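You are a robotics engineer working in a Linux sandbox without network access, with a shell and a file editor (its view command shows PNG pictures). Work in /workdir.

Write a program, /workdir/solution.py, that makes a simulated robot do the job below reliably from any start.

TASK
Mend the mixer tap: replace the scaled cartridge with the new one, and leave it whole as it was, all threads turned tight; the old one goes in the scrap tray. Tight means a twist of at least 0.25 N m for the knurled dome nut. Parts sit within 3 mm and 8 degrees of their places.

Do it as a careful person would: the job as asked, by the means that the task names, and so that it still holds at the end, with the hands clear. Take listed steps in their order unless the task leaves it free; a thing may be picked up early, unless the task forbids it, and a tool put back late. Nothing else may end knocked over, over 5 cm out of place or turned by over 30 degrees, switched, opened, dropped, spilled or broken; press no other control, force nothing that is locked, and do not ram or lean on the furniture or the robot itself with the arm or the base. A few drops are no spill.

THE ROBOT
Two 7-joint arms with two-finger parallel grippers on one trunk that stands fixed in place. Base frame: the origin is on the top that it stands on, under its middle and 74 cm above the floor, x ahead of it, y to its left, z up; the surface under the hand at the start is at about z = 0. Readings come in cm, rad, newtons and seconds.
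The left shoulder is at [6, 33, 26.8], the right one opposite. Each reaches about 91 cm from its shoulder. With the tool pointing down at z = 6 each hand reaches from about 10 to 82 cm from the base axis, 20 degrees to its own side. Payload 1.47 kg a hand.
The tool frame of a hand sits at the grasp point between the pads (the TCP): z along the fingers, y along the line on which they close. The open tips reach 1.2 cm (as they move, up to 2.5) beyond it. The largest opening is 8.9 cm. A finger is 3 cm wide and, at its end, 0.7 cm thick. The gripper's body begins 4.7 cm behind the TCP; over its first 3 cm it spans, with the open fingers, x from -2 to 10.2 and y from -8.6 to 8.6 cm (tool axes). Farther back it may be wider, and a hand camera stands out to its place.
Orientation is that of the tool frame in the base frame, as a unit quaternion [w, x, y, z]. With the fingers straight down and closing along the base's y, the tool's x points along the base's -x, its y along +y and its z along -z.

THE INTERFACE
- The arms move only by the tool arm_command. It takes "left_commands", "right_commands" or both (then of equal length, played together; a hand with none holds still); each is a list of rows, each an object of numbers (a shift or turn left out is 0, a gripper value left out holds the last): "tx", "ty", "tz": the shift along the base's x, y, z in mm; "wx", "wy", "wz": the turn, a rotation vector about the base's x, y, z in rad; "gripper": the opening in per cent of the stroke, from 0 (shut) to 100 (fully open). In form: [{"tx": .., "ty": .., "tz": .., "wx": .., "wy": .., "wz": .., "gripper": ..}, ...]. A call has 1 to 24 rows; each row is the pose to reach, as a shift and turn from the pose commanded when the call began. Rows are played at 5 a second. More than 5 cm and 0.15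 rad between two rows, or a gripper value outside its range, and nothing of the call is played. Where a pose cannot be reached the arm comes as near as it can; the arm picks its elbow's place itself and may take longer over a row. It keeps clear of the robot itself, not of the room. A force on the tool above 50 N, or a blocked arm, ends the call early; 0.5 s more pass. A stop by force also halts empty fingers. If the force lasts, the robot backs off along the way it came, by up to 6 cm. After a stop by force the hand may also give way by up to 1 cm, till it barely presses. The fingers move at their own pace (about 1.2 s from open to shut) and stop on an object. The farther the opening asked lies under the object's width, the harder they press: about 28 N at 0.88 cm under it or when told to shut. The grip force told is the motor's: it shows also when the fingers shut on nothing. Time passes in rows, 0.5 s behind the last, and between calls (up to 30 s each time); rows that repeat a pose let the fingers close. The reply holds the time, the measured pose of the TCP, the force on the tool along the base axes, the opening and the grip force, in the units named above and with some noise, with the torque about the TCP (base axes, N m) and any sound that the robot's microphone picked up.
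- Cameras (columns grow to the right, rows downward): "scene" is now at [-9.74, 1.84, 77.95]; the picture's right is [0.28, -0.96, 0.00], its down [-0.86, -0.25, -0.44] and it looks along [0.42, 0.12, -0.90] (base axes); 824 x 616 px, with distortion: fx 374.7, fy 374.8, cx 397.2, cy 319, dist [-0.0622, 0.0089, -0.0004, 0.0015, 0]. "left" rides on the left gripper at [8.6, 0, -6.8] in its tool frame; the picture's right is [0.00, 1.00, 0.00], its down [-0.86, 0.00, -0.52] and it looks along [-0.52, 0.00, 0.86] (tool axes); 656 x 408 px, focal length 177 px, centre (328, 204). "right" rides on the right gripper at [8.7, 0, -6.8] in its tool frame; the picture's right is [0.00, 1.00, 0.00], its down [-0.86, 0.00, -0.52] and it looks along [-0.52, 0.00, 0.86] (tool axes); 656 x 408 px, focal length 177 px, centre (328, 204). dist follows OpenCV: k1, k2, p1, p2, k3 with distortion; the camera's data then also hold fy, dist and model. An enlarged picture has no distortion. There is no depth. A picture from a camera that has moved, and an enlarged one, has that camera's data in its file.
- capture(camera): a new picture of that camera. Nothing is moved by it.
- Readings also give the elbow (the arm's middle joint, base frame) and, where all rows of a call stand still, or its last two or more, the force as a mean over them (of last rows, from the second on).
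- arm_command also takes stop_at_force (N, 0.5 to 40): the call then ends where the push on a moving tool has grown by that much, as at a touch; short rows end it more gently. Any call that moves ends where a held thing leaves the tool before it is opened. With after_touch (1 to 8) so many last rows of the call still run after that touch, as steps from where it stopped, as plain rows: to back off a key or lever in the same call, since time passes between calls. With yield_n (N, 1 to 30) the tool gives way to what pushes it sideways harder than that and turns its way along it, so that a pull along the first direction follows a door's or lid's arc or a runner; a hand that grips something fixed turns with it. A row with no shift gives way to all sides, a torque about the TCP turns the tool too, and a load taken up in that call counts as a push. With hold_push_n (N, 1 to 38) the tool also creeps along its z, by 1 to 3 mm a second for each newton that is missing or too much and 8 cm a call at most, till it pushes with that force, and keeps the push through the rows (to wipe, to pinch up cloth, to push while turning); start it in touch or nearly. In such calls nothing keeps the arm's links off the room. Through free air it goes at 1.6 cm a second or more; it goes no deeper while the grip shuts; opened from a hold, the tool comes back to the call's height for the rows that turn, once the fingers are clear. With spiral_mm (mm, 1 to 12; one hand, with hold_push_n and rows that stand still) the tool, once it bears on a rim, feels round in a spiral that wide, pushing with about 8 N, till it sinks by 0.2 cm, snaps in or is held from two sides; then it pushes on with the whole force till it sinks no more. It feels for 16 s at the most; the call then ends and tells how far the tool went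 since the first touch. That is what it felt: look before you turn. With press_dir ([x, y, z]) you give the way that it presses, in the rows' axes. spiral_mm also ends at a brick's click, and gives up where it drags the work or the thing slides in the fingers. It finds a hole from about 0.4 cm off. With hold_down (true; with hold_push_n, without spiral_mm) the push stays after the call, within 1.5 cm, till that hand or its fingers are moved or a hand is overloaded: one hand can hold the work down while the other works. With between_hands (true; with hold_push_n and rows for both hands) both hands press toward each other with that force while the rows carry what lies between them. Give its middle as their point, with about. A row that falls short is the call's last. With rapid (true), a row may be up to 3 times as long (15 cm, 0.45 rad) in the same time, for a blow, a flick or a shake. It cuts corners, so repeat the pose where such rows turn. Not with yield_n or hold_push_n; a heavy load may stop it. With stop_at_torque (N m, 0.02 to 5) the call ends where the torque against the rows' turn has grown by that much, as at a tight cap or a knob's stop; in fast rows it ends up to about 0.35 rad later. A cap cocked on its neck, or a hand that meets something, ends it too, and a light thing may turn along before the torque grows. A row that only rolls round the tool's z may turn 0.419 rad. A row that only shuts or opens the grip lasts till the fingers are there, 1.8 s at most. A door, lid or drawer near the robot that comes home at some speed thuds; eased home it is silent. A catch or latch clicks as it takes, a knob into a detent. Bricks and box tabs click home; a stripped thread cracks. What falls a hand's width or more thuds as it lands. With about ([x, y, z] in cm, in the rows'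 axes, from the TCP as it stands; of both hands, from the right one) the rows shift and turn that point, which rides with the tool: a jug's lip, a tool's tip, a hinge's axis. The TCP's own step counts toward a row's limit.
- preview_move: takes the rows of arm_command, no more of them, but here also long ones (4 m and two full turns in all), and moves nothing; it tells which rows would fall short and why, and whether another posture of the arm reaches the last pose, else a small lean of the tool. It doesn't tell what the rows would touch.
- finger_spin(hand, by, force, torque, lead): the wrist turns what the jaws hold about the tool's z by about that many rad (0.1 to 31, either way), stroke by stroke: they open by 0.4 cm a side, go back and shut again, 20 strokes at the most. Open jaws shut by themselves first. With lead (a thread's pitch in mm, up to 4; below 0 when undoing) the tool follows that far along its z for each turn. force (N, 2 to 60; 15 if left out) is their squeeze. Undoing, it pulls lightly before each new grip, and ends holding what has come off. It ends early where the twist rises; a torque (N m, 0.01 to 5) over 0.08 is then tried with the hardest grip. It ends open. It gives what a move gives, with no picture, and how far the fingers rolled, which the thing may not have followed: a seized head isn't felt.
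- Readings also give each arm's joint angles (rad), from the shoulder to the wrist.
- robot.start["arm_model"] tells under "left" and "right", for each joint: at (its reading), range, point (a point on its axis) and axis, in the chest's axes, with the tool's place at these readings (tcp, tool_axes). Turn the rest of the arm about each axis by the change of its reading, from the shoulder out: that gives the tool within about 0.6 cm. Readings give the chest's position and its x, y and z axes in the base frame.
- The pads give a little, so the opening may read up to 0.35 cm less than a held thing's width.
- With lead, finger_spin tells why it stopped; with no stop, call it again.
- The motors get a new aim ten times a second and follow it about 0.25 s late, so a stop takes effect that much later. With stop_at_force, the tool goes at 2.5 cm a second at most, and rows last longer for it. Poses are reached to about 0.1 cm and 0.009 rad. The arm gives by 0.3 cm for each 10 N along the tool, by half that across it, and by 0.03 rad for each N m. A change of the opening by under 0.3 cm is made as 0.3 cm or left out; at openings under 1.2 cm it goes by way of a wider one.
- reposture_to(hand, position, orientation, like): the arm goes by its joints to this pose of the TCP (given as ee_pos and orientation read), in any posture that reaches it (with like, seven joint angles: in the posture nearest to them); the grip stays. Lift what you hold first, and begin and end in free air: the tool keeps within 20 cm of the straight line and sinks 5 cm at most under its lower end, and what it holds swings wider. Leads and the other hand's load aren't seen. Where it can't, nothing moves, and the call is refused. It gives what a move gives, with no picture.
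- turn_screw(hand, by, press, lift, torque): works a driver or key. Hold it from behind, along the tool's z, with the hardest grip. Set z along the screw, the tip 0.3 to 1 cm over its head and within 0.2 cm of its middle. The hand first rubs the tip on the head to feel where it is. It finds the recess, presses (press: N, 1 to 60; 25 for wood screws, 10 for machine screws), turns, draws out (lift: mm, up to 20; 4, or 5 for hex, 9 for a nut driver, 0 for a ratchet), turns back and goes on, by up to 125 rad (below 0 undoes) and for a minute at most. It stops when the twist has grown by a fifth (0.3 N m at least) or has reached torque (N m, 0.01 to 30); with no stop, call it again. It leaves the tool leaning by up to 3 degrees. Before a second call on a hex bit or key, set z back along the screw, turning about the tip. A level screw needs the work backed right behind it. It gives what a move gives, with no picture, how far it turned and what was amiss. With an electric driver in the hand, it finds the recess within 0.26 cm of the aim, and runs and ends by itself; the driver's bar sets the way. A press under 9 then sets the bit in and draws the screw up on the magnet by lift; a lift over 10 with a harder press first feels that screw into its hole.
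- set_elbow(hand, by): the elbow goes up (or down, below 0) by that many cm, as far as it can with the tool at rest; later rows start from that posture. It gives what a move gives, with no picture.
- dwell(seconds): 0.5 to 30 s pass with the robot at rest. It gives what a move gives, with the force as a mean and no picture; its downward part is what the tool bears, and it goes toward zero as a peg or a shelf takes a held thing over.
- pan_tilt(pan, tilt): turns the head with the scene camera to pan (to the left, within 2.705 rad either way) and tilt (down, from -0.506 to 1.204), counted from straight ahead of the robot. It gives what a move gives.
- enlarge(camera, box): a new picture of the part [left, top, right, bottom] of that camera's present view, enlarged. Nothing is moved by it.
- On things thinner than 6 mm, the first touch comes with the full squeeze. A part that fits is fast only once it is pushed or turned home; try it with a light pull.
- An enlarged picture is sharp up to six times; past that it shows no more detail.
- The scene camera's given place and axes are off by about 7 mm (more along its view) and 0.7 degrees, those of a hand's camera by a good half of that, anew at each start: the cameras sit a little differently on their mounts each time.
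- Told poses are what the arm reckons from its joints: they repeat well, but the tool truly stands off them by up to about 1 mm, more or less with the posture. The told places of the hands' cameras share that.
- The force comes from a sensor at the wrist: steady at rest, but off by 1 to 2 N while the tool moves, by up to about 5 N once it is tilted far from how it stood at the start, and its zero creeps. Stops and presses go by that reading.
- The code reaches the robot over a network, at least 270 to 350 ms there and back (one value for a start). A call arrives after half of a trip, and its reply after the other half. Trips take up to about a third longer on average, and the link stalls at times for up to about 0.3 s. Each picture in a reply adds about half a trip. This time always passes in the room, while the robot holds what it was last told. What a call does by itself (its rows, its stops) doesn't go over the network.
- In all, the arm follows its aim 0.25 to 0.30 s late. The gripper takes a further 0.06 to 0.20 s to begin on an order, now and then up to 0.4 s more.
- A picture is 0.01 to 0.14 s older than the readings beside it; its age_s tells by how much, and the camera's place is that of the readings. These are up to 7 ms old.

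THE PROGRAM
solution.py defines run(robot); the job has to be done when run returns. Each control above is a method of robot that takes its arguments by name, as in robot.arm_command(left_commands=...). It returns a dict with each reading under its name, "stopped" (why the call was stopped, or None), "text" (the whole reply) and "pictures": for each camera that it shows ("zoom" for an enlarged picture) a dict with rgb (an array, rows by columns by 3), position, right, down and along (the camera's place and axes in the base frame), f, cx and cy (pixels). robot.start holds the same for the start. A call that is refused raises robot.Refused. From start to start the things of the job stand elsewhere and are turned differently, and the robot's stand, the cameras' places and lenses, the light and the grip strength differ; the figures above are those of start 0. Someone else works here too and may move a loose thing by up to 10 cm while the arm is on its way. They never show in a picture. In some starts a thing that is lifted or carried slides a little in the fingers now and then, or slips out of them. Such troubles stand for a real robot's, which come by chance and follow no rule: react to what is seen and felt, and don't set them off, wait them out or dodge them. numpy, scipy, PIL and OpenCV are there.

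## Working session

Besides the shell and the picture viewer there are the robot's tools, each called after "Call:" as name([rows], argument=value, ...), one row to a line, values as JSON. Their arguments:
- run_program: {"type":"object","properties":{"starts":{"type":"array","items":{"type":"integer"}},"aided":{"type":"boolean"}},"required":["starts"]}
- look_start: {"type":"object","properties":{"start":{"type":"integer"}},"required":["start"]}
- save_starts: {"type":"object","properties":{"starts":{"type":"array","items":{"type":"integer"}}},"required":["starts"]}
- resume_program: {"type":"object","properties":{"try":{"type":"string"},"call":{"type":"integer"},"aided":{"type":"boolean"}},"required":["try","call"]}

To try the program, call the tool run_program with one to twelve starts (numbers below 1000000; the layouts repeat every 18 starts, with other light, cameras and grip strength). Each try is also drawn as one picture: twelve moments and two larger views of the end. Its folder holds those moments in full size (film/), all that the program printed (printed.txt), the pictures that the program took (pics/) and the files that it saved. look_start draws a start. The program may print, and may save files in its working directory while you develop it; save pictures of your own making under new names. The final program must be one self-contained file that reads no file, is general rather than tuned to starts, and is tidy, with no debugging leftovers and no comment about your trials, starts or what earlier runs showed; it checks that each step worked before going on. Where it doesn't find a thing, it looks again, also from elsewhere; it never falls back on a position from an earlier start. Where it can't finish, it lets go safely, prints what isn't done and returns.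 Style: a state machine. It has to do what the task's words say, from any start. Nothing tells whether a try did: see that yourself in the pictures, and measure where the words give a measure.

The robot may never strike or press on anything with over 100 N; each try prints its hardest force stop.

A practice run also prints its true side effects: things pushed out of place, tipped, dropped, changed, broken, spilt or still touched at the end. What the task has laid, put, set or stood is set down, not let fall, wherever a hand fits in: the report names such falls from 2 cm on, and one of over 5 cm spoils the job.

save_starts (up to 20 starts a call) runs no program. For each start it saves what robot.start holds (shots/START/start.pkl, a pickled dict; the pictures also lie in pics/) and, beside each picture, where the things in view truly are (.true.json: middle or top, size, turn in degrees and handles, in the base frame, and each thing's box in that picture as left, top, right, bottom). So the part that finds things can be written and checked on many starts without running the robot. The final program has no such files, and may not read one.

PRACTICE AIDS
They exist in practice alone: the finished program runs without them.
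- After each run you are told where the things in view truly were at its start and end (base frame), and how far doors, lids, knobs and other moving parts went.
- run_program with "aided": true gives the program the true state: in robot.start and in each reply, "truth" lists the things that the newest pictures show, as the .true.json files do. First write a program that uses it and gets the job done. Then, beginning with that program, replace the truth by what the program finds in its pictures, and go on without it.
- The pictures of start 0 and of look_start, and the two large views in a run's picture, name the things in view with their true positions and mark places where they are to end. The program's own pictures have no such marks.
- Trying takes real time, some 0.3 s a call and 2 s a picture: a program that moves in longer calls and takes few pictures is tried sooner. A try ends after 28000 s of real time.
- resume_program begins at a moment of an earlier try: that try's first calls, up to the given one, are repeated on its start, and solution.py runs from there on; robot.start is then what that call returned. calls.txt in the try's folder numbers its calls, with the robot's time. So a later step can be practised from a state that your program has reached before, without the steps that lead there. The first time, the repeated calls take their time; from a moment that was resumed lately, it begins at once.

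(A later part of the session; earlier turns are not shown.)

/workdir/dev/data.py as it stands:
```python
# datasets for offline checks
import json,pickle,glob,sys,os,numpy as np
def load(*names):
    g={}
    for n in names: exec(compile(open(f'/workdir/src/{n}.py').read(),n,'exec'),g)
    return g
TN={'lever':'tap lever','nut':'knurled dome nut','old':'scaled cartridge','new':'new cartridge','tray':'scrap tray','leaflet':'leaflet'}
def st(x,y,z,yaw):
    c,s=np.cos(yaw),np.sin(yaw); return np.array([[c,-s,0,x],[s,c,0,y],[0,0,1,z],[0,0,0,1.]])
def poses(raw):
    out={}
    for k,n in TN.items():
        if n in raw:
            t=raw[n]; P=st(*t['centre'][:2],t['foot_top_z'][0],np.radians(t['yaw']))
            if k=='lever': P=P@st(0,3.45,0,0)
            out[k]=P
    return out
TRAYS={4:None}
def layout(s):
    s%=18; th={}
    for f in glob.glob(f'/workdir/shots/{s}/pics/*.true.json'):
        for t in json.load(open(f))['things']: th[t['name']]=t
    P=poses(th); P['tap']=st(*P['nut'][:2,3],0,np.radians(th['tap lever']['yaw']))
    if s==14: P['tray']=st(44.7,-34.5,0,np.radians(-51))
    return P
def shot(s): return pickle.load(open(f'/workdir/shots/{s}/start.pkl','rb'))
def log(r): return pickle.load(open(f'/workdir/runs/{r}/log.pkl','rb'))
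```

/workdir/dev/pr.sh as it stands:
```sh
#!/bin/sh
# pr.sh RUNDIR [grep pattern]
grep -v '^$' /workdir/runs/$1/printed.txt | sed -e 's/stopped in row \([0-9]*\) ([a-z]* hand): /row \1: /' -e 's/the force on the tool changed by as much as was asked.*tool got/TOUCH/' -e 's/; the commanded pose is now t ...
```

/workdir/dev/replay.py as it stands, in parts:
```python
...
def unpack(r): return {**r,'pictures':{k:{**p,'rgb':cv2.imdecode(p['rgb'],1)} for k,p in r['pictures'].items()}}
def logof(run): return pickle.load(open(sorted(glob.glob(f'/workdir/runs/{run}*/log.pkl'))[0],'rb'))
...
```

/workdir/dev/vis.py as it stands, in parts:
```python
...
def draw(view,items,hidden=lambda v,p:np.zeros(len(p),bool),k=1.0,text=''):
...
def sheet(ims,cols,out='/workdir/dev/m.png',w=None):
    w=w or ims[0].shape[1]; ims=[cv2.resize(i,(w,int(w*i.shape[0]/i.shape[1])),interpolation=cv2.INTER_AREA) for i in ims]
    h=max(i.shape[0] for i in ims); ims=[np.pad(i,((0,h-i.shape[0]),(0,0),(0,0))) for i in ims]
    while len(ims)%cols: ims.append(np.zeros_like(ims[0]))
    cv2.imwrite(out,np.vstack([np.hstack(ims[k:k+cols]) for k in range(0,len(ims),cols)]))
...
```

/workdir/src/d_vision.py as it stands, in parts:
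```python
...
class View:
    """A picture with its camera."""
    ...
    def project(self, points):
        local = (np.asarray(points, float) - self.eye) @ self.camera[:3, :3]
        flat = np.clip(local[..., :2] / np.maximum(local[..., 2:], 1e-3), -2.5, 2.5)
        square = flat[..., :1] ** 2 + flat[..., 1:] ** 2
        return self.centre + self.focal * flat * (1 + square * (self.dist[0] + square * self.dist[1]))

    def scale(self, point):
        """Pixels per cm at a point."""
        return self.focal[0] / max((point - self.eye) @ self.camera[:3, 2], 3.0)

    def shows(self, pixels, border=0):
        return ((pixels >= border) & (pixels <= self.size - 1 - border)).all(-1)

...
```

Call:
run_program(starts=[108,118,123,114,113,122,120,121,109,116,124,112], aided=true)

```text
start 108: the program ran to its end; ended at 816 s after 479 calls; force stops 0; side effects: none; picture: runs/029_start108/film.png
truly, at the start (base frame, cm): new cartridge middle [13.0, 10.1, 3.3], turned 11.0 degrees; knurled dome nut middle [18.0, 25.0, 10.9], turned 0.0 degrees; tap lever middle [18.0, 21.5, 14.1], turned 0.0 degrees; scrap top [18.9, -10.4, 0.4], turned -65.0 degrees; leaflet middle [39.6, 37.4, 13.3], turned -75.0 degrees
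truly, at the end (base frame, cm): new cartridge middle [18.0, 25.0, 11.0], turned 0.0 degrees; knurled dome nut middle [18.0, 25.0, 10.9], turned -12.0 degrees; tap lever middle [18.1, 21.6, 14.1], turned 1.0 degrees; scaled cartridge middle [19.2, -10.3, 3.7], turned -30.0 degrees; scrap top [18.9, -10.4, 0.4], turned -65.0 degrees; scrap tray middle [18.9, -10.4, 1.5], turned -65.0 degrees; leaflet middle [39.6, 37.4, 13.3], turned -75.0 degrees
t [18.14 25.02 12.41] yaw -0 tilt 2 | err [0.1  0.07 0.04] -0deg truetilt 2
[452 t769] == latch_lever cpu 27
[458 t782]     arm_command right stopped: stopped in row 10 (right hand): the force on the tool changed by as much as was asked; the commanded pose now lies on the row's line, as far along as the tool got [] p [18.16, 25.13, 17.58] F [0.5, -0.3, 0.7] w 0.0
[469 t798]     arm_command right stopped: None ['heard: snap'] p [18.13, 25.01, 17.46] F [-0.5, -4.6, 16.5] w 0.0
[470 t799]   pressed to [18.14 24.93 17.48]
[473 t803]   examine lever right merit 0.70 at [18.02 25.05 12.29] yaw 2 tilt 0 | err [ 0.01  0.05 -0.11] 1deg truetilt 0
[473 t803] == inspect cpu 28
[478 t810]   examine old right merit 0.83 at [ 19.25 -10.08   0.4 ] yaw -31 tilt 0 | err [ 0.06  0.21 -0.01] -1deg truetilt 0
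[479 t810]   examine tray right merit 0.92 at [ 19.12 -10.3   -0.04] yaw 114 tilt 0 | err [ 0.21  0.09 -0.1 ] -1deg truetilt 0
[479 t810] == withdraw cpu 30
The tap is mended.
[480 t816] END cpu 30

start 118: the program ran to its end; ended at 736 s after 380 calls; force stops 0; side effects: none; picture: runs/029_start118/film.png
truly, at the start (base frame, cm): new cartridge middle [11.0, 1.0, 3.3], turned -133.0 degrees; knurled dome nut middle [18.0, 10.0, 10.9], turned 0.0 degrees; tap lever middle [18.0, 6.5, 14.1], turned 0.0 degrees; scrap top [24.3, -12.0, 0.4], turned -140.0 degrees; leaflet middle [51.4, 10.8, 13.3], turned -100.0 degrees
truly, at the end (base frame, cm): new cartridge middle [18.0, 10.0, 11.0], turned -180.0 degrees; knurled dome nut middle [18.0, 10.0, 10.9], turned -96.0 degrees; tap lever middle [18.0, 6.5, 14.1], turned 0.0 degrees; scaled cartridge middle [24.2, -11.9, 3.7], turned -41.0 degrees; scrap top [24.3, -12.0, 0.4], turned -140.0 degrees; scrap tray middle [24.3, -12.0, 1.5], turned -140.0 degrees; leaflet middle [51.4, 10.8, 13.3], turned -100.0 degrees
.84 at [18.02 10.04 12.7 ] yaw -0 tilt 2 | err [0.03 0.08 0.43] -0deg truetilt 2 BAD
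[352 t685] == latch_lever cpu 39
[359 t700]     arm_command right stopped: stopped in row 10 (right hand): the force on the tool changed by as much as was asked; the commanded pose now lies on the row's line, as far along as the tool got [] p [17.99, 10.06, 17.55] F [0.2, -0.5, 1.2] w 0.0
[370 t717]     arm_command right stopped: None ['heard: snap'] p [17.95, 9.96, 17.45] F [-1.3, -4.7, 19.9] w 0.0
[371 t719]   pressed to [17.88  9.89 17.43]
[374 t722]   examine lever right merit 0.76 at [17.93 10.01 12.45] yaw 0 tilt 0 | err [-0.04  0.1   0.05] 0deg truetilt 0
[374 t722] == inspect cpu 39
[379 t730]   examine old right merit 0.81 at [ 24.25 -11.87   0.42] yaw -42 tilt 0 | err [0.04 0.03 0.01] -1deg truetilt 0
[380 t730]   examine tray right merit 0.94 at [ 24.45 -11.96   0.04] yaw 41 tilt 0 | err [0.14 0.04 0.02] 1deg truetilt 0
[380 t730] == withdraw cpu 41
The tap is mended.
[381 t736] END cpu 41

start 123: the program ran to its end; ended at 595 s after 332 calls; force stops 0; side effects: none; picture: runs/029_start123/film.png
truly, at the start (base frame, cm): new cartridge middle [13.2, 18.5, 3.3], turned -140.0 degrees; knurled dome nut middle [26.9, 22.6, 10.9], turned -45.0 degrees; tap lever middle [24.4, 20.2, 14.1], turned -45.0 degrees; scrap top [14.4, -8.0, 0.4], turned -151.0 degrees; leaflet middle [48.8, 11.6, 13.3], turned -126.0 degrees
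truly, at the end (base frame, cm): new cartridge middle [26.9, 22.7, 11.0], turned -45.0 degrees; knurled dome nut middle [26.9, 22.6, 10.9], turned -7.0 degrees; tap lever middle [24.4, 20.2, 14.1], turned -45.0 degrees; scaled cartridge middle [16.2, -7.1, 3.7], turned -51.0 degrees; scrap top [14.4, -8.0, 0.4], turned -151.0 degrees; scrap tray middle [14.4, -8.0, 1.5], turned -151.0 degrees; leaflet middle [48.8, 11.6, 13.3], turned -126.0 degrees
t [26.97 22.61 12.62] yaw -45 tilt 2 | err [ 0.11 -0.02  0.16] -0deg truetilt 1
[297 t538] == latch_lever cpu 26
[303 t550]     arm_command right stopped: stopped in row 10 (right hand): the force on the tool changed by as much as was asked; the commanded pose now lies on the row's line, as far along as the tool got [] p [26.97, 22.58, 17.58] F [-0.1, -0.4, 0.1] w 0.0
[322 t577]     arm_command right stopped: None ['heard: snap'] p [26.91, 22.54, 17.46] F [-1.3, -4.2, 26.6] w 0.0
[323 t578]   pressed to [26.87 22.52 17.48]
[326 t582]   examine lever right merit 0.82 at [26.93 22.55 12.4 ] yaw -45 tilt 0 | err [ 0.11 -0.04 -0.  ] -0deg truetilt 0
[326 t582] == inspect cpu 27
[331 t589]   examine old right merit 0.76 at [16.22 -7.13  0.42] yaw -54 tilt 0 | err [ 0.02 -0.03  0.02] -3deg truetilt 0
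[332 t589]   examine tray right merit 0.96 at [14.42 -8.17 -0.01] yaw 29 tilt 0 | err [ 0.01 -0.17 -0.06] 0deg truetilt 0
[332 t589] == withdraw cpu 28
The tap is mended.
[333 t595] END cpu 28

start 114: the program ran to its end; ended at 560 s after 342 calls; force stops 0; side effects: none; picture: runs/029_start114/film.png
truly, at the start (base frame, cm): new cartridge middle [30.7, -1.2, 3.3], turned 9.0 degrees; knurled dome nut middle [19.8, -8.5, 10.9], turned 45.0 degrees; tap lever middle [22.2, -10.9, 14.1], turned 45.0 degrees; scrap top [49.8, -26.6, 0.4], turned -67.0 degrees; leaflet middle [48.1, 4.2, 13.3], turned -50.0 degrees
truly, at the end (base frame, cm): new cartridge middle [30.7, -1.2, 3.3], turned 9.0 degrees; knurled dome nut middle [19.8, -8.5, 10.9], turned 45.0 degrees; tap lever middle [22.0, -11.1, 11.7], turned 49.0 degrees; scaled cartridge middle [19.8, -8.5, 11.0], turned 45.0 degrees; scrap top [49.8, -26.6, 0.4], turned -67.0 degrees; leaflet middle [48.1, 4.2, 13.3], turned -50.0 degrees; scrap tray middle [49.8, -26.6, 1.5], turned -67.0 degrees
-1.38  -5.9 ] 29deg truetilt 61 BAD
[324 t514]   seek lever merit 0.32
[334 t536]   examine lever right merit 0.28 at [22.64 -1.9   0.02] yaw 48 tilt 0 | err [ 3.3   6.85 -5.88] -1deg truetilt 61 BAD
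[335 t536]   examine lever right merit 0.19 at [8.65 5.29 1.9 ] yaw -19 tilt 90 | err [-17.15  15.23  -5.89] -68deg truetilt 61 BAD
[336 t536]   examine lever scene merit 0.34 at [23.21 -6.25  3.69] yaw -126 tilt 175 | err [ 4.18  2.73 -4.9 ] -175deg truetilt 61 BAD
[337 t536]   examine lever right merit 0.22 at [  3.54 -12.33   2.69] yaw -103 tilt 176 | err [-14.93  -1.77  -5.89] -152deg truetilt 61 BAD
[337 t536]   seek lever merit 0.34
Giving up in taking the lever off: the lever is nowhere to be seen.
[342 t556] == withdraw cpu 167
Not done: taking the lever off; undoing the dome nut; putting the scaled cartridge in the tray; fitting the new cartridge; setting the dome nut on; tightening the dome nut; setting the lever on; pressing the lever home; the last look
[343 t560] END cpu 167

start 113: the program ran to its end; ended at 609 s after 320 calls; force stops 0; side effects: none; picture: runs/029_start113/film.png
truly, at the start (base frame, cm): new cartridge middle [29.5, -32.1, 3.3], turned -7.0 degrees; knurled dome nut middle [23.0, -15.0, 10.9], turned 0.0 degrees; tap lever middle [23.0, -18.5, 14.1], turned 0.0 degrees; scrap top [17.2, -47.9, 0.4], turned -92.0 degrees; leaflet middle [50.8, -11.6, 13.3], turned -102.0 degrees; scrap tray middle [17.2, -47.9, 1.5], turned -92.0 degrees
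truly, at the end (base frame, cm): new cartridge middle [23.0, -15.0, 11.0], turned 0.0 degrees; knurled dome nut middle [23.0, -15.0, 10.9], turned -68.0 degrees; tap lever middle [22.9, -18.5, 14.1], turned -1.0 degrees; scaled cartridge middle [16.9, -47.8, 3.7], turned -144.0 degrees; scrap top [17.2, -47.9, 0.4], turned -92.0 degrees; scrap tray middle [17.2, -47.9, 1.5], turned -92.0 degrees
-15.02  12.63] yaw -2 tilt 2 | err [-0.08  0.04  0.18] -1deg truetilt 1
[292 t558] == latch_lever cpu 33
[298 t570]     arm_command right stopped: stopped in row 10 (right hand): the force on the tool changed by as much as was asked; the commanded pose now lies on the row's line, as far along as the tool got [] p [23.0, -15.05, 17.59] F [0.5, -0.2, 0.2] w 0.0
[309 t587]     arm_command right stopped: None ['heard: snap'] p [22.96, -15.04, 17.47] F [-2.4, -3.2, 21.5] w 0.0
[310 t589]   pressed to [ 22.91 -15.09  17.48]
[313 t592]   examine lever right merit 0.78 at [ 23.04 -15.05  12.52] yaw -1 tilt 1 | err [0.04 0.02 0.09] -0deg truetilt 0
[313 t592] == inspect cpu 33
[319 t603]   examine old right merit 0.84 at [ 16.86 -47.92   0.4 ] yaw -144 tilt 0 | err [-0.05 -0.11 -0.  ] 0deg truetilt 0
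[320 t603]   examine tray right merit 0.93 at [ 17.2  -48.05  -0.  ] yaw 89 tilt 0 | err [ 0.   -0.15 -0.  ] 1deg truetilt 0
[320 t603] == withdraw cpu 35
The tap is mended.
[321 t609] END cpu 35

start 122: the program ran to its end; ended at 606 s after 342 calls; force stops 0; side effects: none; picture: runs/029_start122/film.png
truly, at the start (base frame, cm): new cartridge middle [18.5, -40.4, 3.3], turned 101.0 degrees; knurled dome nut middle [26.9, -15.5, 10.9], turned 45.0 degrees; tap lever middle [29.3, -18.0, 14.1], turned 45.0 degrees; scrap top [44.7, -34.5, 0.4], turned -51.0 degrees; leaflet middle [49.5, -8.0, 13.3], turned -38.0 degrees; scrap tray middle [44.7, -34.5, 1.5], turned -51.0 degrees
truly, at the end (base frame, cm): new cartridge middle [26.9, -15.5, 11.0], turned 45.0 degrees; knurled dome nut middle [26.9, -15.5, 10.9], turned 43.0 degrees; tap lever middle [29.4, -17.9, 14.1], turned 46.0 degrees; scaled cartridge middle [44.9, -34.6, 3.7], turned 88.0 degrees; scrap top [44.7, -34.5, 0.4], turned -51.0 degrees; scrap tray middle [44.7, -34.5, 1.5], turned -51.0 degrees; leaflet middle [49.5, -8.0, 13.3], turned -38.0 degrees
.59  12.54] yaw 46 tilt 0 | err [0.14 0.05 0.13] 0deg truetilt 1
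[312 t555] == latch_lever cpu 29
[318 t567]     arm_command right stopped: stopped in row 9 (right hand): the force on the tool changed by as much as was asked; the commanded pose now lies on the row's line, as far along as the tool got [] p [27.06, -15.53, 17.71] F [-0.2, 0.5, 0.4] w 0.0
[332 t587]     arm_command right stopped: None ['heard: snap'] p [27.06, -15.54, 17.58] F [-3.0, -2.7, 27.3] w 0.0
[333 t589]   pressed to [ 27.07 -15.53  17.6 ]
[336 t592]   examine lever right merit 0.89 at [ 27.02 -15.58  12.32] yaw 46 tilt 0 | err [ 0.07 -0.04 -0.08] 0deg truetilt 0
[336 t592] == inspect cpu 29
[341 t600]   examine old right merit 0.77 at [ 45.12 -34.68   0.41] yaw 86 tilt 0 | err [ 0.22 -0.09  0.  ] -2deg truetilt 0
[342 t600]   examine tray right merit 0.87 at [ 45.01 -34.6   -0.02] yaw 129 tilt 0 | err [ 0.3  -0.1  -0.05] -0deg truetilt 0 BAD
[342 t600] == withdraw cpu 31
The tap is mended.
[343 t606] END cpu 31

start 120: the program ran to its end; ended at 609 s after 309 calls; force stops 0; side effects: none; picture: runs/029_start120/film.png
truly, at the start (base frame, cm): new cartridge middle [27.8, -19.1, 3.3], turned 55.0 degrees; knurled dome nut middle [23.0, -5.0, 10.9], turned 0.0 degrees; tap lever middle [23.0, -8.5, 14.1], turned 0.0 degrees; scrap top [20.8, -38.7, 0.4], turned -105.0 degrees; leaflet middle [49.8, 0.8, 13.3], turned -92.0 degrees; scrap tray middle [20.8, -38.7, 1.5], turned -105.0 degrees
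truly, at the end (base frame, cm): new cartridge middle [23.0, -5.0, 11.0], turned 180.0 degrees; knurled dome nut middle [23.0, -5.0, 10.9], turned -68.0 degrees; tap lever middle [23.0, -8.5, 14.1], turned 0.0 degrees; scaled cartridge middle [20.9, -38.6, 3.7], turned -110.0 degrees; scrap top [20.8, -38.7, 0.4], turned -105.0 degrees; scrap tray middle [20.8, -38.7, 1.5], turned -105.0 degrees
 0.69 at [23.05 -4.97 12.59] yaw 1 tilt 0 | err [0.09 0.12 0.09] -0deg truetilt 0
[285 t564] == latch_lever cpu 41
[291 t576]     arm_command right stopped: stopped in row 9 (right hand): the force on the tool changed by as much as was asked; the commanded pose now lies on the row's line, as far along as the tool got [] p [23.1, -4.94, 17.66] F [-0.2, 0.0, 1.0] w 0.0
[299 t588]     arm_command right stopped: None ['heard: snap'] p [23.09, -4.97, 17.53] F [-2.7, -3.1, 15.3] w 0.0
[300 t590]   pressed to [23.06 -5.09 17.53]
[303 t593]   examine lever right merit 0.82 at [23.03 -4.99 12.45] yaw 1 tilt 0 | err [0.07 0.11 0.05] 1deg truetilt 0
[303 t593] == inspect cpu 42
[308 t603]   examine old right merit 0.82 at [ 21.05 -38.61   0.42] yaw -111 tilt 0 | err [ 0.14 -0.03  0.01] -1deg truetilt 0
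[309 t603]   examine tray right merit 1.00 at [ 21.04 -38.64   0.03] yaw 75 tilt 0 | err [ 0.23  0.06 -0.  ] 0deg truetilt 0
[309 t603] == withdraw cpu 43
The tap is mended.
[310 t609] END cpu 43

start 121: the program ran to its end; ended at 663 s after 358 calls; force stops 0; side effects: none; picture: runs/029_start121/film.png
truly, at the start (base frame, cm): new cartridge middle [20.2, -29.8, 3.3], turned -167.0 degrees; knurled dome nut middle [19.8, -8.5, 10.9], turned 45.0 degrees; tap lever middle [22.2, -10.9, 14.1], turned 45.0 degrees; scrap top [36.3, -39.7, 0.4], turned -79.0 degrees; leaflet middle [36.8, 6.1, 13.3], turned -25.0 degrees; scrap tray middle [36.3, -39.7, 1.5], turned -79.0 degrees
truly, at the end (base frame, cm): new cartridge middle [19.8, -8.4, 11.0], turned 45.0 degrees; knurled dome nut middle [19.8, -8.5, 10.9], turned 56.0 degrees; tap lever middle [22.3, -10.9, 14.1], turned 46.0 degrees; scaled cartridge middle [36.8, -39.7, 3.7], turned -102.0 degrees; scrap top [36.3, -39.7, 0.4], turned -79.0 degrees; scrap tray middle [36.3, -39.7, 1.5], turned -79.0 degrees; leaflet middle [36.8, 6.1, 13.3], turned -25.0 degrees
.74 at [19.84 -8.41 12.58] yaw 46 tilt 1 | err [0.   0.09 0.03] 0deg truetilt 1
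[329 t610] == latch_lever cpu 31
[335 t623]     arm_command right stopped: stopped in row 9 (right hand): the force on the tool changed by as much as was asked; the commanded pose now lies on the row's line, as far along as the tool got [] p [19.86, -8.47, 17.59] F [0.0, 0.0, -0.5] w 0.0
[348 t642]     arm_command right stopped: None ['heard: snap'] p [19.82, -8.48, 17.44] F [-1.0, -4.9, 24.7] w 0.0
[349 t643]   pressed to [19.82 -8.48 17.46]
[352 t647]   examine lever right merit 0.75 at [19.8  -8.5  12.33] yaw 47 tilt 0 | err [-0.03  0.06 -0.07] 1deg truetilt 0
[352 t647] == inspect cpu 32
[357 t656]   examine old right merit 0.78 at [ 36.93 -39.62   0.41] yaw -101 tilt 0 | err [0.12 0.06 0.  ] 1deg truetilt 0
[358 t656]   examine tray right merit 0.93 at [ 36.44 -39.5   -0.01] yaw 101 tilt 0 | err [ 0.14  0.2  -0.02] 0deg truetilt 0
[358 t656] == withdraw cpu 33
The tap is mended.
[359 t662] END cpu 33

start 109: the program ran to its end; ended at 634 s after 355 calls; force stops 0; side effects: none; picture: runs/029_start109/film.png
truly, at the start (base frame, cm): new cartridge middle [21.1, 26.3, 3.3], turned -143.0 degrees; knurled dome nut middle [33.9, 22.6, 10.9], turned -45.0 degrees; tap lever middle [31.5, 20.2, 14.1], turned -45.0 degrees; scrap top [20.8, 10.5, 0.4], turned -53.0 degrees; leaflet middle [52.7, 6.1, 13.3], turned -130.0 degrees
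truly, at the end (base frame, cm): new cartridge middle [34.0, 22.6, 11.0], turned -45.0 degrees; knurled dome nut middle [33.9, 22.6, 10.9], turned -17.0 degrees; tap lever middle [31.5, 20.2, 14.1], turned -44.0 degrees; scaled cartridge middle [22.0, 9.3, 3.7], turned -176.0 degrees; scrap top [20.8, 10.5, 0.4], turned -53.0 degrees; scrap tray middle [20.8, 10.5, 1.5], turned -53.0 degrees; leaflet middle [52.7, 6.1, 13.3], turned -130.0 degrees
0.79 at [34.01 22.67 12.67] yaw -45 tilt 2 | err [0.06 0.03 0.31] 0deg truetilt 2 BAD
[328 t587] == latch_lever cpu 36
[334 t599]     arm_command left stopped: stopped in row 10 (left hand): the force on the tool changed by as much as was asked; the commanded pose now lies on the row's line, as far along as the tool got [] p [33.96, 22.64, 17.54] F [-0.9, 0.3, 1.1] w 0.0
[345 t616]     arm_command left stopped: None ['heard: snap'] p [33.93, 22.68, 17.43] F [-5.4, -0.2, 21.2] w 0.0
[346 t617]   pressed to [33.85 22.63 17.43]
[349 t621]   examine lever left merit 0.67 at [33.91 22.65 12.38] yaw -44 tilt 0 | err [ 0.03  0.01 -0.02] -0deg truetilt 0
[349 t621] == inspect cpu 36
[354 t628]   examine old left merit 0.77 at [21.97  9.27  0.41] yaw -176 tilt 0 | err [-0.02 -0.03  0.01] 0deg truetilt 0
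[355 t628]   examine tray left merit 1.00 at [20.98 10.5   0.01] yaw 127 tilt 0 | err [ 0.18  0.   -0.  ] 0deg truetilt 0
[355 t628] == withdraw cpu 38
The tap is mended.
[356 t634] END cpu 38

start 116: the program ran to its end; ended at 596 s after 334 calls; force stops 0; side effects: none; picture: runs/029_start116/film.png
truly, at the start (base frame, cm): new cartridge middle [23.6, 12.4, 3.3], turned -132.0 degrees; knurled dome nut middle [33.9, 22.6, 10.9], turned -45.0 degrees; tap lever middle [31.5, 20.2, 14.1], turned -45.0 degrees; scrap top [25.1, -2.2, 0.4], turned -51.0 degrees; leaflet middle [60.5, 14.3, 13.3], turned -116.0 degrees; scrap tray middle [25.1, -2.2, 1.5], turned -51.0 degrees
truly, at the end (base frame, cm): new cartridge middle [34.0, 22.6, 11.0], turned -44.0 degrees; knurled dome nut middle [33.9, 22.6, 10.9], turned -44.0 degrees; tap lever middle [31.6, 20.1, 14.1], turned -44.0 degrees; scaled cartridge middle [25.1, -2.3, 3.7], turned -152.0 degrees; scrap top [25.1, -2.2, 0.4], turned -51.0 degrees; scrap tray middle [25.1, -2.2, 1.5], turned -51.0 degrees; leaflet middle [60.5, 14.3, 13.3], turned -116.0 degrees
0.89 at [34.03 22.63 12.64] yaw -44 tilt 2 | err [0.1  0.04 0.36] -0deg truetilt 2 BAD
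[307 t549] == latch_lever cpu 26
[313 t561]     arm_command left stopped: stopped in row 10 (left hand): the force on the tool changed by as much as was asked; the commanded pose now lies on the row's line, as far along as the tool got [] p [33.97, 22.56, 17.58] F [-1.0, 0.2, 1.5] w 0.0
[323 t576]     arm_command left stopped: None ['heard: snap'] p [33.96, 22.58, 17.47] F [-6.0, 3.1, 20.5] w 0.0
[324 t577]   pressed to [33.96 22.58 17.48]
[327 t580]   examine lever left merit 0.78 at [33.92 22.63 12.34] yaw -43 tilt 0 | err [-0.03  0.06 -0.06] 1deg truetilt 0
[327 t580] == inspect cpu 26
[333 t590]   examine old left merit 0.82 at [25.16 -2.33  0.41] yaw -152 tilt 0 | err [ 0.04 -0.03  0.01] -0deg truetilt 0
[334 t590]   examine tray left merit 0.81 at [25.09 -2.26 -0.  ] yaw 129 tilt 0 | err [-0.01 -0.06 -0.01] 0deg truetilt 0
[334 t590] == withdraw cpu 28
The tap is mended.
[335 t596] END cpu 28

start 124: the program ran to its end; ended at 605 s after 345 calls; force stops 0; side effects: none; picture: runs/029_start124/film.png
truly, at the start (base frame, cm): new cartridge middle [3.1, 14.3, 3.3], turned 132.0 degrees; knurled dome nut middle [26.9, 15.6, 10.9], turned -45.0 degrees; tap lever middle [24.4, 13.1, 14.1], turned -45.0 degrees; scrap top [12.5, -4.6, 0.4], turned -130.0 degrees; leaflet middle [52.8, 0.1, 13.3], turned -150.0 degrees
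truly, at the end (base frame, cm): new cartridge middle [26.9, 15.6, 11.0], turned 135.0 degrees; knurled dome nut middle [26.9, 15.6, 10.9], turned 35.0 degrees; tap lever middle [24.4, 13.1, 14.1], turned -46.0 degrees; scaled cartridge middle [12.6, -5.0, 3.7], turned 17.0 degrees; scrap top [12.5, -4.6, 0.4], turned -130.0 degrees; scrap tray middle [12.5, -4.6, 1.5], turned -130.0 degrees; leaflet middle [52.8, 0.1, 13.3], turned -150.0 degrees
.68 at [26.84 15.55 12.54] yaw -45 tilt 0 | err [ 0.04 -0.06  0.04] 0deg truetilt 0
[310 t548] == latch_lever cpu 31
[316 t560]     arm_command right stopped: stopped in row 10 (right hand): the force on the tool changed by as much as was asked; the commanded pose now lies on the row's line, as far along as the tool got [] p [26.88, 15.56, 17.56] F [-0.1, -0.3, 1.2] w 0.0
[335 t587]     arm_command right stopped: None ['heard: snap'] p [26.87, 15.49, 17.43] F [-1.0, -3.0, 28.7] w 0.0
[336 t589]   pressed to [26.84 15.46 17.45]
[339 t592]   examine lever right merit 0.83 at [26.89 15.52 12.37] yaw -46 tilt 0 | err [ 0.04  0.06 -0.03] 0deg truetilt 0
[339 t592] == inspect cpu 32
[344 t599]   examine old right merit 0.73 at [12.5  -4.95  0.42] yaw 14 tilt 0 | err [-0.09  0.05  0.01] -3deg truetilt 0
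[345 t599]   examine tray right merit 0.74 at [12.5 -4.7  0. ] yaw 50 tilt 0 | err [-0.01 -0.1  -0.03] -0deg truetilt 0
[345 t599] == withdraw cpu 33
The tap is mended.
[346 t605] END cpu 33

start 112: the program ran to its end; ended at 663 s after 365 calls; force stops 0; side effects: none; picture: runs/029_start112/film.png
truly, at the start (base frame, cm): new cartridge middle [18.6, 25.5, 3.3], turned -87.0 degrees; knurled dome nut middle [33.9, 22.6, 10.9], turned -45.0 degrees; tap lever middle [31.5, 20.2, 14.1], turned -45.0 degrees; scrap top [17.7, -7.7, 0.4], turned -137.0 degrees; leaflet middle [50.4, 11.0, 13.3], turned -129.0 degrees; scrap tray middle [17.7, -7.7, 1.5], turned -137.0 degrees
truly, at the end (base frame, cm): new cartridge middle [34.0, 22.6, 11.0], turned -45.0 degrees; knurled dome nut middle [33.9, 22.6, 10.9], turned -23.0 degrees; tap lever middle [31.5, 20.2, 14.1], turned -44.0 degrees; scaled cartridge middle [17.6, -8.0, 3.7], turned -134.0 degrees; scrap top [17.7, -7.7, 0.4], turned -137.0 degrees; scrap tray middle [17.7, -7.7, 1.5], turned -137.0 degrees; leaflet middle [50.4, 11.0, 13.3], turned -129.0 degrees
t merit 0.85 at [33.94 22.58 12.54] yaw -44 tilt 1 | err [0.07 0.01 0.01] 0deg truetilt 1
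[340 t617] == latch_lever cpu 34
[346 t630]     arm_command left stopped: stopped in row 10 (left hand): the force on the tool changed by as much as was asked; the commanded pose now lies on the row's line, as far along as the tool got [] p [33.95, 22.58, 17.53] F [0.4, 0.5, 1.7] w 0.0
[355 t643]     arm_command left stopped: None ['heard: snap'] p [33.95, 22.62, 17.38] F [-4.0, 1.3, 17.2] w 0.0
[356 t645]   pressed to [33.88 22.7  17.41]
[359 t648]   examine lever left merit 0.84 at [33.87 22.63 12.37] yaw -44 tilt 0 | err [ 0.   -0.01 -0.03] -0deg truetilt 0
[359 t648] == inspect cpu 35
[364 t657]   examine old left merit 0.80 at [17.66 -7.91  0.4 ] yaw -135 tilt 0 | err [0.06 0.09 0.  ] -1deg truetilt 0
[365 t657]   examine tray left merit 0.77 at [17.63 -7.79 -0.01] yaw 43 tilt 0 | err [-0.08 -0.09 -0.03] -0deg truetilt 0
[365 t657] == withdraw cpu 36
The tap is mended.
[366 t663] END cpu 36
```

```bash
cd /workdir; dev/pr.sh 029_start114 | head -40; for s in 108 118 123 113 122 120 121 109 116 124 112; do echo == $s; dev/pr.sh 029_start$s 'Setback|withstands|Giving|NO MAT' ; done
```

```text
[1 t0] == survey cpu 1
[2 t0]   examine leaflet right merit 0.95 at [48.22  4.87  0.34] yaw -50 tilt 0 | err [0.17 0.72 0.28] 0deg truetilt 0
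[2 t0]   seek leaflet merit 0.95
[3 t0]   examine whole right merit 0.84 at [19.76 -8.45  0.63] yaw 45 tilt 0
[3 t0]   seek whole merit 0.84
[4 t0]   examine tray right merit 0.85 at [ 50.17 -26.59   0.  ] yaw 113 tilt 0
[4 t0]   seek tray merit 0.85
[5 t0]   examine new right merit 0.70 at [30.84 -0.91  0.02] yaw -171 tilt 0 | err [0.12 0.29 0.01] -0deg truetilt 0
[5 t0]   seek new merit 0.70
[5 t0] == measure_tap cpu 9
[35 t54]   calibrated right 8 tap [19.86 -8.53  0.01] 45.3 [19.8, -8.5, 10.9] 45.0 [-0.1  -0.1   0.68] [ 0.14 -0.09  0.07]
[39 t62]   examine leaflet right merit 0.77 at [47.95  3.93  0.02] yaw -50 tilt 1 | err [-0.04 -0.17 -0.1 ] -0deg truetilt 0
[39 t62] == remove_lever cpu 15
[45 t74]  right took lever lean 0 roll 1.3 w 3.8 square True
[46 t77]     right stopped: None ['heard: pop'] p [19.85, -8.54, 17.48] F [0.0, -0.2, -1.5] w 3.8
[49 t79]     right stopped: row 3: the held thing left the tool p [21.91, -9.46, 19.95] F [0.0, -0.2, -0.3] w 0.0
Setback in taking the lever off: the lever slipped out of the fingers.
[50 t82] == take_stock cpu 16
[55 t82]   examine lever right merit 0.06 at [19.93 -8.46 14.55] yaw 44 tilt 0 | err [0.36 0.08 8.65] -5deg truetilt 61 BAD
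[56 t82]   examine lever right merit 0.41 at [ 25.6  -18.38   1.4 ] yaw -127 tilt 82 | err [ 0.01 -6.5  -6.37] -176deg truetilt 61 BAD
[57 t82]   examine lever right merit 0.22 at [ 25.2  -13.94   2.68] yaw -179 tilt 175 | err [ 3.2  -6.38 -5.9 ] 132deg truetilt 61 BAD
[58 t82]   examine lever right merit 0.30 at [ 87.79 -32.74   0.78] yaw 15 tilt 31 | err [ 66.55 -25.39  -7.2 ] -34deg truetilt 61 BAD
[58 t82]   seek lever merit 0.41
[62 t96]   examine lever right merit 0.06 at [ 26.45 -12.61   2.68] yaw 130 tilt 175 | err [ 1.65 -3.86 -5.9 ] 81deg truetilt 61 BAD
[71 t105]   examine lever right merit 0.06 at [21.24 -8.32 13.53] yaw -3 tilt 0 | err [-0.76 -0.65  7.63] -52deg truetilt 61 BAD
[72 t105]   examine lever left merit 0.49 at [-6.6  9.1  1.9] yaw -164 tilt 90 | err [-32.38  21.4   -5.9 ] 147deg truetilt 61 BAD
[73 t105]   examine lever right merit 0.16 at [ 11.94 -19.38  -0.03] yaw 170 tilt 0 | err [-9.71 -4.86 -5.93] 121deg truetilt 61 BAD
[74 t105]   examine lever left merit 0.39 at [ 11.41 -22.98   1.24] yaw -1 tilt 33 | err [-10.88 -15.68  -6.65] -50deg truetilt 61 BAD
[74 t105]   seek lever merit 0.49
[75 t105]    preview: right hand would fall short: row 15, 16, 17, 18, 19, 20, 21, 22, 23, 24 (row 15: the arm would meet the other arm; short by 2.4 cm and 0.07 rad; another posture of the ar
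[76 t105]    preview: right hand would fall short: row 19 (row 19: the arm would meet the robot's body; short by 0.9 cm and 0.035 rad; another posture of the arm reaches the last pose)
[77 t105]    preview: right hand would fall short: row 16, 17, 18, 19, 20, 21, 22, 23, 24 (row 16: the arm would meet the other arm; short by 2.4 cm and 0.07 rad; another posture of the arm re
[78 t105]    preview: right hand would fall short: row 18 (row 18: the arm would meet the robot's body; short by 1.7 cm and 0.052 rad; another posture of the arm reaches the last pose)
[85 t129]   examine lever right merit 0.02 at [-5.88  5.07  0.01] yaw -131 tilt 0 | err [-30.54  18.5   -5.9 ] 180deg truetilt 61 BAD
[86 t129]    preview: right hand would fall short: row 11, 12, 13, 14, 15, 16, 17, 18, 19, 20, 21, 22 (row 11: the arm would meet the robot's body; short by 1.9 cm and 0.052 rad; another postu
[87 t129]    preview: right hand would fall short: row 11, 12, 13, 14, 15, 16, 17, 18, 19, 20, 21 (row 11: the arm would meet the robot's body; short by 1.9 cm and 0.052 rad; another posture o
[98 t145]   examine lever right merit 0.05 at [19.56 -8.87 15.52] yaw 53 tilt 0 | err [0.4  0.14 9.62] 4deg truetilt 61 BAD
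[99 t145]   examine lever right merit 0.48 at [ 27.5  -11.49   0.72] yaw 58 tilt 22 | err [ 8.81 -2.41 -5.9 ] 9deg truetilt 61 BAD
[100 t145]   examine lever right merit 0.40 at [ 30.96 -14.77   1.55] yaw 26 tilt 45 | err [10.1  -7.28 -7.32] -23deg truetilt 61 BAD
[101 t145]   examine lever left merit 0.35 at [ 11.42 -22.98   1.24] yaw -1 tilt 32 | err [-10.87 -15.68  -6.59] -50deg truetilt 61 BAD
== 108
The dome nut withstands 0.44 N m.
== 118
The dome nut withstands 0.61 N m.
== 123
The dome nut withstands 0.57 N m.
== 113
The dome nut withstands 0.47 N m.
== 122
The dome nut withstands 0.43 N m.
== 120
The dome nut withstands 0.42 N m.
== 121
The dome nut withstands 0.53 N m.
== 109
The dome nut withstands 0.61 N m.
== 116
The dome nut withstands 0.45 N m.
== 124
The dome nut withstands 0.42 N m.
== 112
Setback in setting the dome nut on: the dome nut slipped out of the fingers.
The dome nut withstands 0.43 N m.
```

View /workdir/runs/029_start114/film.png

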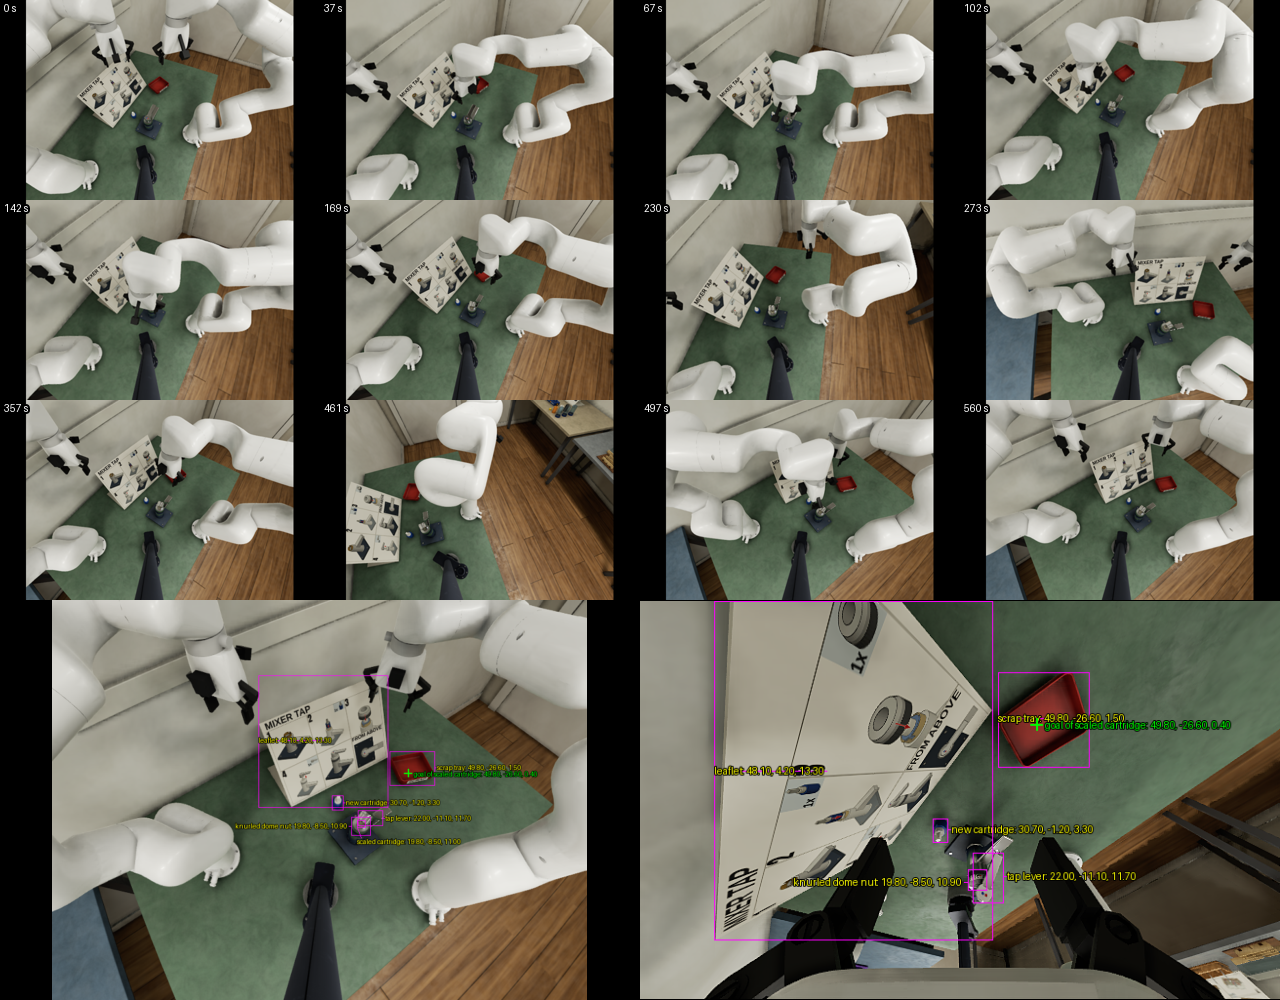

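```bash
cd /workdir/dev; cat replay.py | head -30; cat > q6.py <<'E'
from vis import *
import replay
L=replay.logof('029_start114'); ims=[]
for i,(n,a,r) in enumerate(L):
    if i>49 and n=='enlarge':
        t=[x for x in r.get('truth',[]) if x['name']=='tap lever']
        p=replay.unpack(r)['pictures']['zoom']; v=View(p); u=v.project(np.array([[22,-11.1,10.]]))[0]
        if v.shows(u[None],60)[0] and v.scale(np.array([22,-11.1,10.]))>14: ims.append((i,a['camera'],v)); print(i,a['camera'],v.eye,t and {k:t[0][k] for k in t[0] if k not in('box','name')})
sheet([draw(v,[],text=f'{i} {c}') for i,c,v in ims[:9]],3,w=520)
E
python q6.py | cut -c1-300 | head -12
```

```text
# replays a logged run through the present sources: replay.py RUN [last call]
import sys,pickle,glob,cv2,numpy as np
def unpack(r): return {**r,'pictures':{k:{**p,'rgb':cv2.imdecode(p['rgb'],1)} for k,p in r['pictures'].items()}}
def logof(run): return pickle.load(open(sorted(glob.glob(f'/workdir/runs/{run}*/log.pkl'))[0],'rb'))
class Stop(BaseException): pass
class Replay:
    class Refused(Exception): pass
    def __init__(s,run,last=10**9): s.log=logof(run); s.start=unpack(s.log[0][2]); s.i=0; s.last=last
    def __getattr__(s,name):
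        def f(**a):
            if name=='reposture_to' and s.log[s.i+1][0]!=name: return unpack([e for e in s.log[:s.i+1] if 'left_ee_pos' in e[2]][-1][2])
            s.i+=1
            while s.i<len(s.log) and s.log[s.i][0]=='reposture_to'!=name: s.i+=1
            if s.i<len(s.log)-3 and s.log[s.i][0]!=name:
                for k in (1,2):
                    if s.log[s.i+k][0]==name: s.i+=k; break
                else:
                    if name=='arm_command': s.i-=1; return unpack([e for e in s.log[:s.i+1] if 'left_ee_pos' in e[2]][-1][2])
            if s.i>=min(len(s.log),s.last): raise Stop('end')
            if s.log[s.i][0]!=name: raise Stop(f'call {s.i}: {name} instead of {s.log[s.i][0]}')
            return unpack(s.log[s.i][2])
        return f
def program(hooks=True):
    g={}
    for f in sorted(glob.glob('/workdir/src/*.py'))+['/workdir/dev/hooks.py']*hooks: exec(compile(open(f).read(),f,'exec'),g)
    return g
def go(g,run,last=10**9):
    r=Replay(run,last)
    if 'note' in g: g['note'](r.start); g['LOG'].clear(); g['LOG'].append(None)
    job=g['Job'](r)
54 right [17.01 -2.36 26.7 ] {'centre': [22.0, -11.1, 11.7], 'size': [3.8, 10.7, 3.4], 'yaw': 49.0, 'tilt': 61, 'foot_top_z': [5.9, 17.5]}
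55 right [17.01 -2.36 26.7 ] {'centre': [22.0, -11.1, 11.7], 'size': [3.8, 10.7, 3.4], 'yaw': 49.0, 'tilt': 61, 'foot_top_z': [5.9, 17.5]}
56 right [17.01 -2.36 26.7 ] {'centre': [22.0, -11.1, 11.7], 'size': [3.8, 10.7, 3.4], 'yaw': 49.0, 'tilt': 61, 'foot_top_z': [5.9, 17.5]}
61 right [12.18 -7.31 28.74] {'centre': [22.0, -11.1, 11.7], 'size': [3.8, 10.7, 3.4], 'yaw': 49.0, 'tilt': 61, 'foot_top_z': [5.9, 17.5]}
70 right [32.38  6.02 34.8 ] {'centre': [22.0, -11.1, 11.7], 'size': [3.8, 10.7, 3.4], 'yaw': 49.0, 'tilt': 61, 'foot_top_z': [5.9, 17.5]}
72 right [32.38  6.02 34.8 ] {'centre': [22.0, -11.1, 11.7], 'size': [3.8, 10.7, 3.4], 'yaw': 49.0, 'tilt': 61, 'foot_top_z': [5.9, 17.5]}
73 left [39.42 24.08 44.74] {'centre': [22.0, -11.1, 11.7], 'size': [3.8, 10.7, 3.4], 'yaw': 49.0, 'tilt': 61, 'foot_top_z': [5.9, 17.5]}
97 right [ 6.18  0.5  34.75] {'centre': [22.0, -11.1, 11.7], 'size': [3.8, 10.7, 3.4], 'yaw': 49.0, 'tilt': 61, 'foot_top_z': [5.9, 17.5]}
98 right [ 6.18  0.5  34.75] {'centre': [22.0, -11.1, 11.7], 'size': [3.8, 10.7, 3.4], 'yaw': 49.0, 'tilt': 61, 'foot_top_z': [5.9, 17.5]}
99 right [ 6.18  0.5  34.75] {'centre': [22.0, -11.1, 11.7], 'size': [3.8, 10.7, 3.4], 'yaw': 49.0, 'tilt': 61, 'foot_top_z': [5.9, 17.5]}
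100 left [39.42 24.08 44.74] {'centre': [22.0, -11.1, 11.7], 'size': [3.8, 10.7, 3.4], 'yaw': 49.0, 'tilt': 61, 'foot_top_z': [5.9, 17.5]}
112 right [ 31.63 -25.42  34.79] {'centre': [22.0, -11.1, 11.7], 'size': [3.8, 10.7, 3.4], 'yaw': 49.0, 'tilt': 61, 'foot_top_z': [5.9, 17.5]}
```

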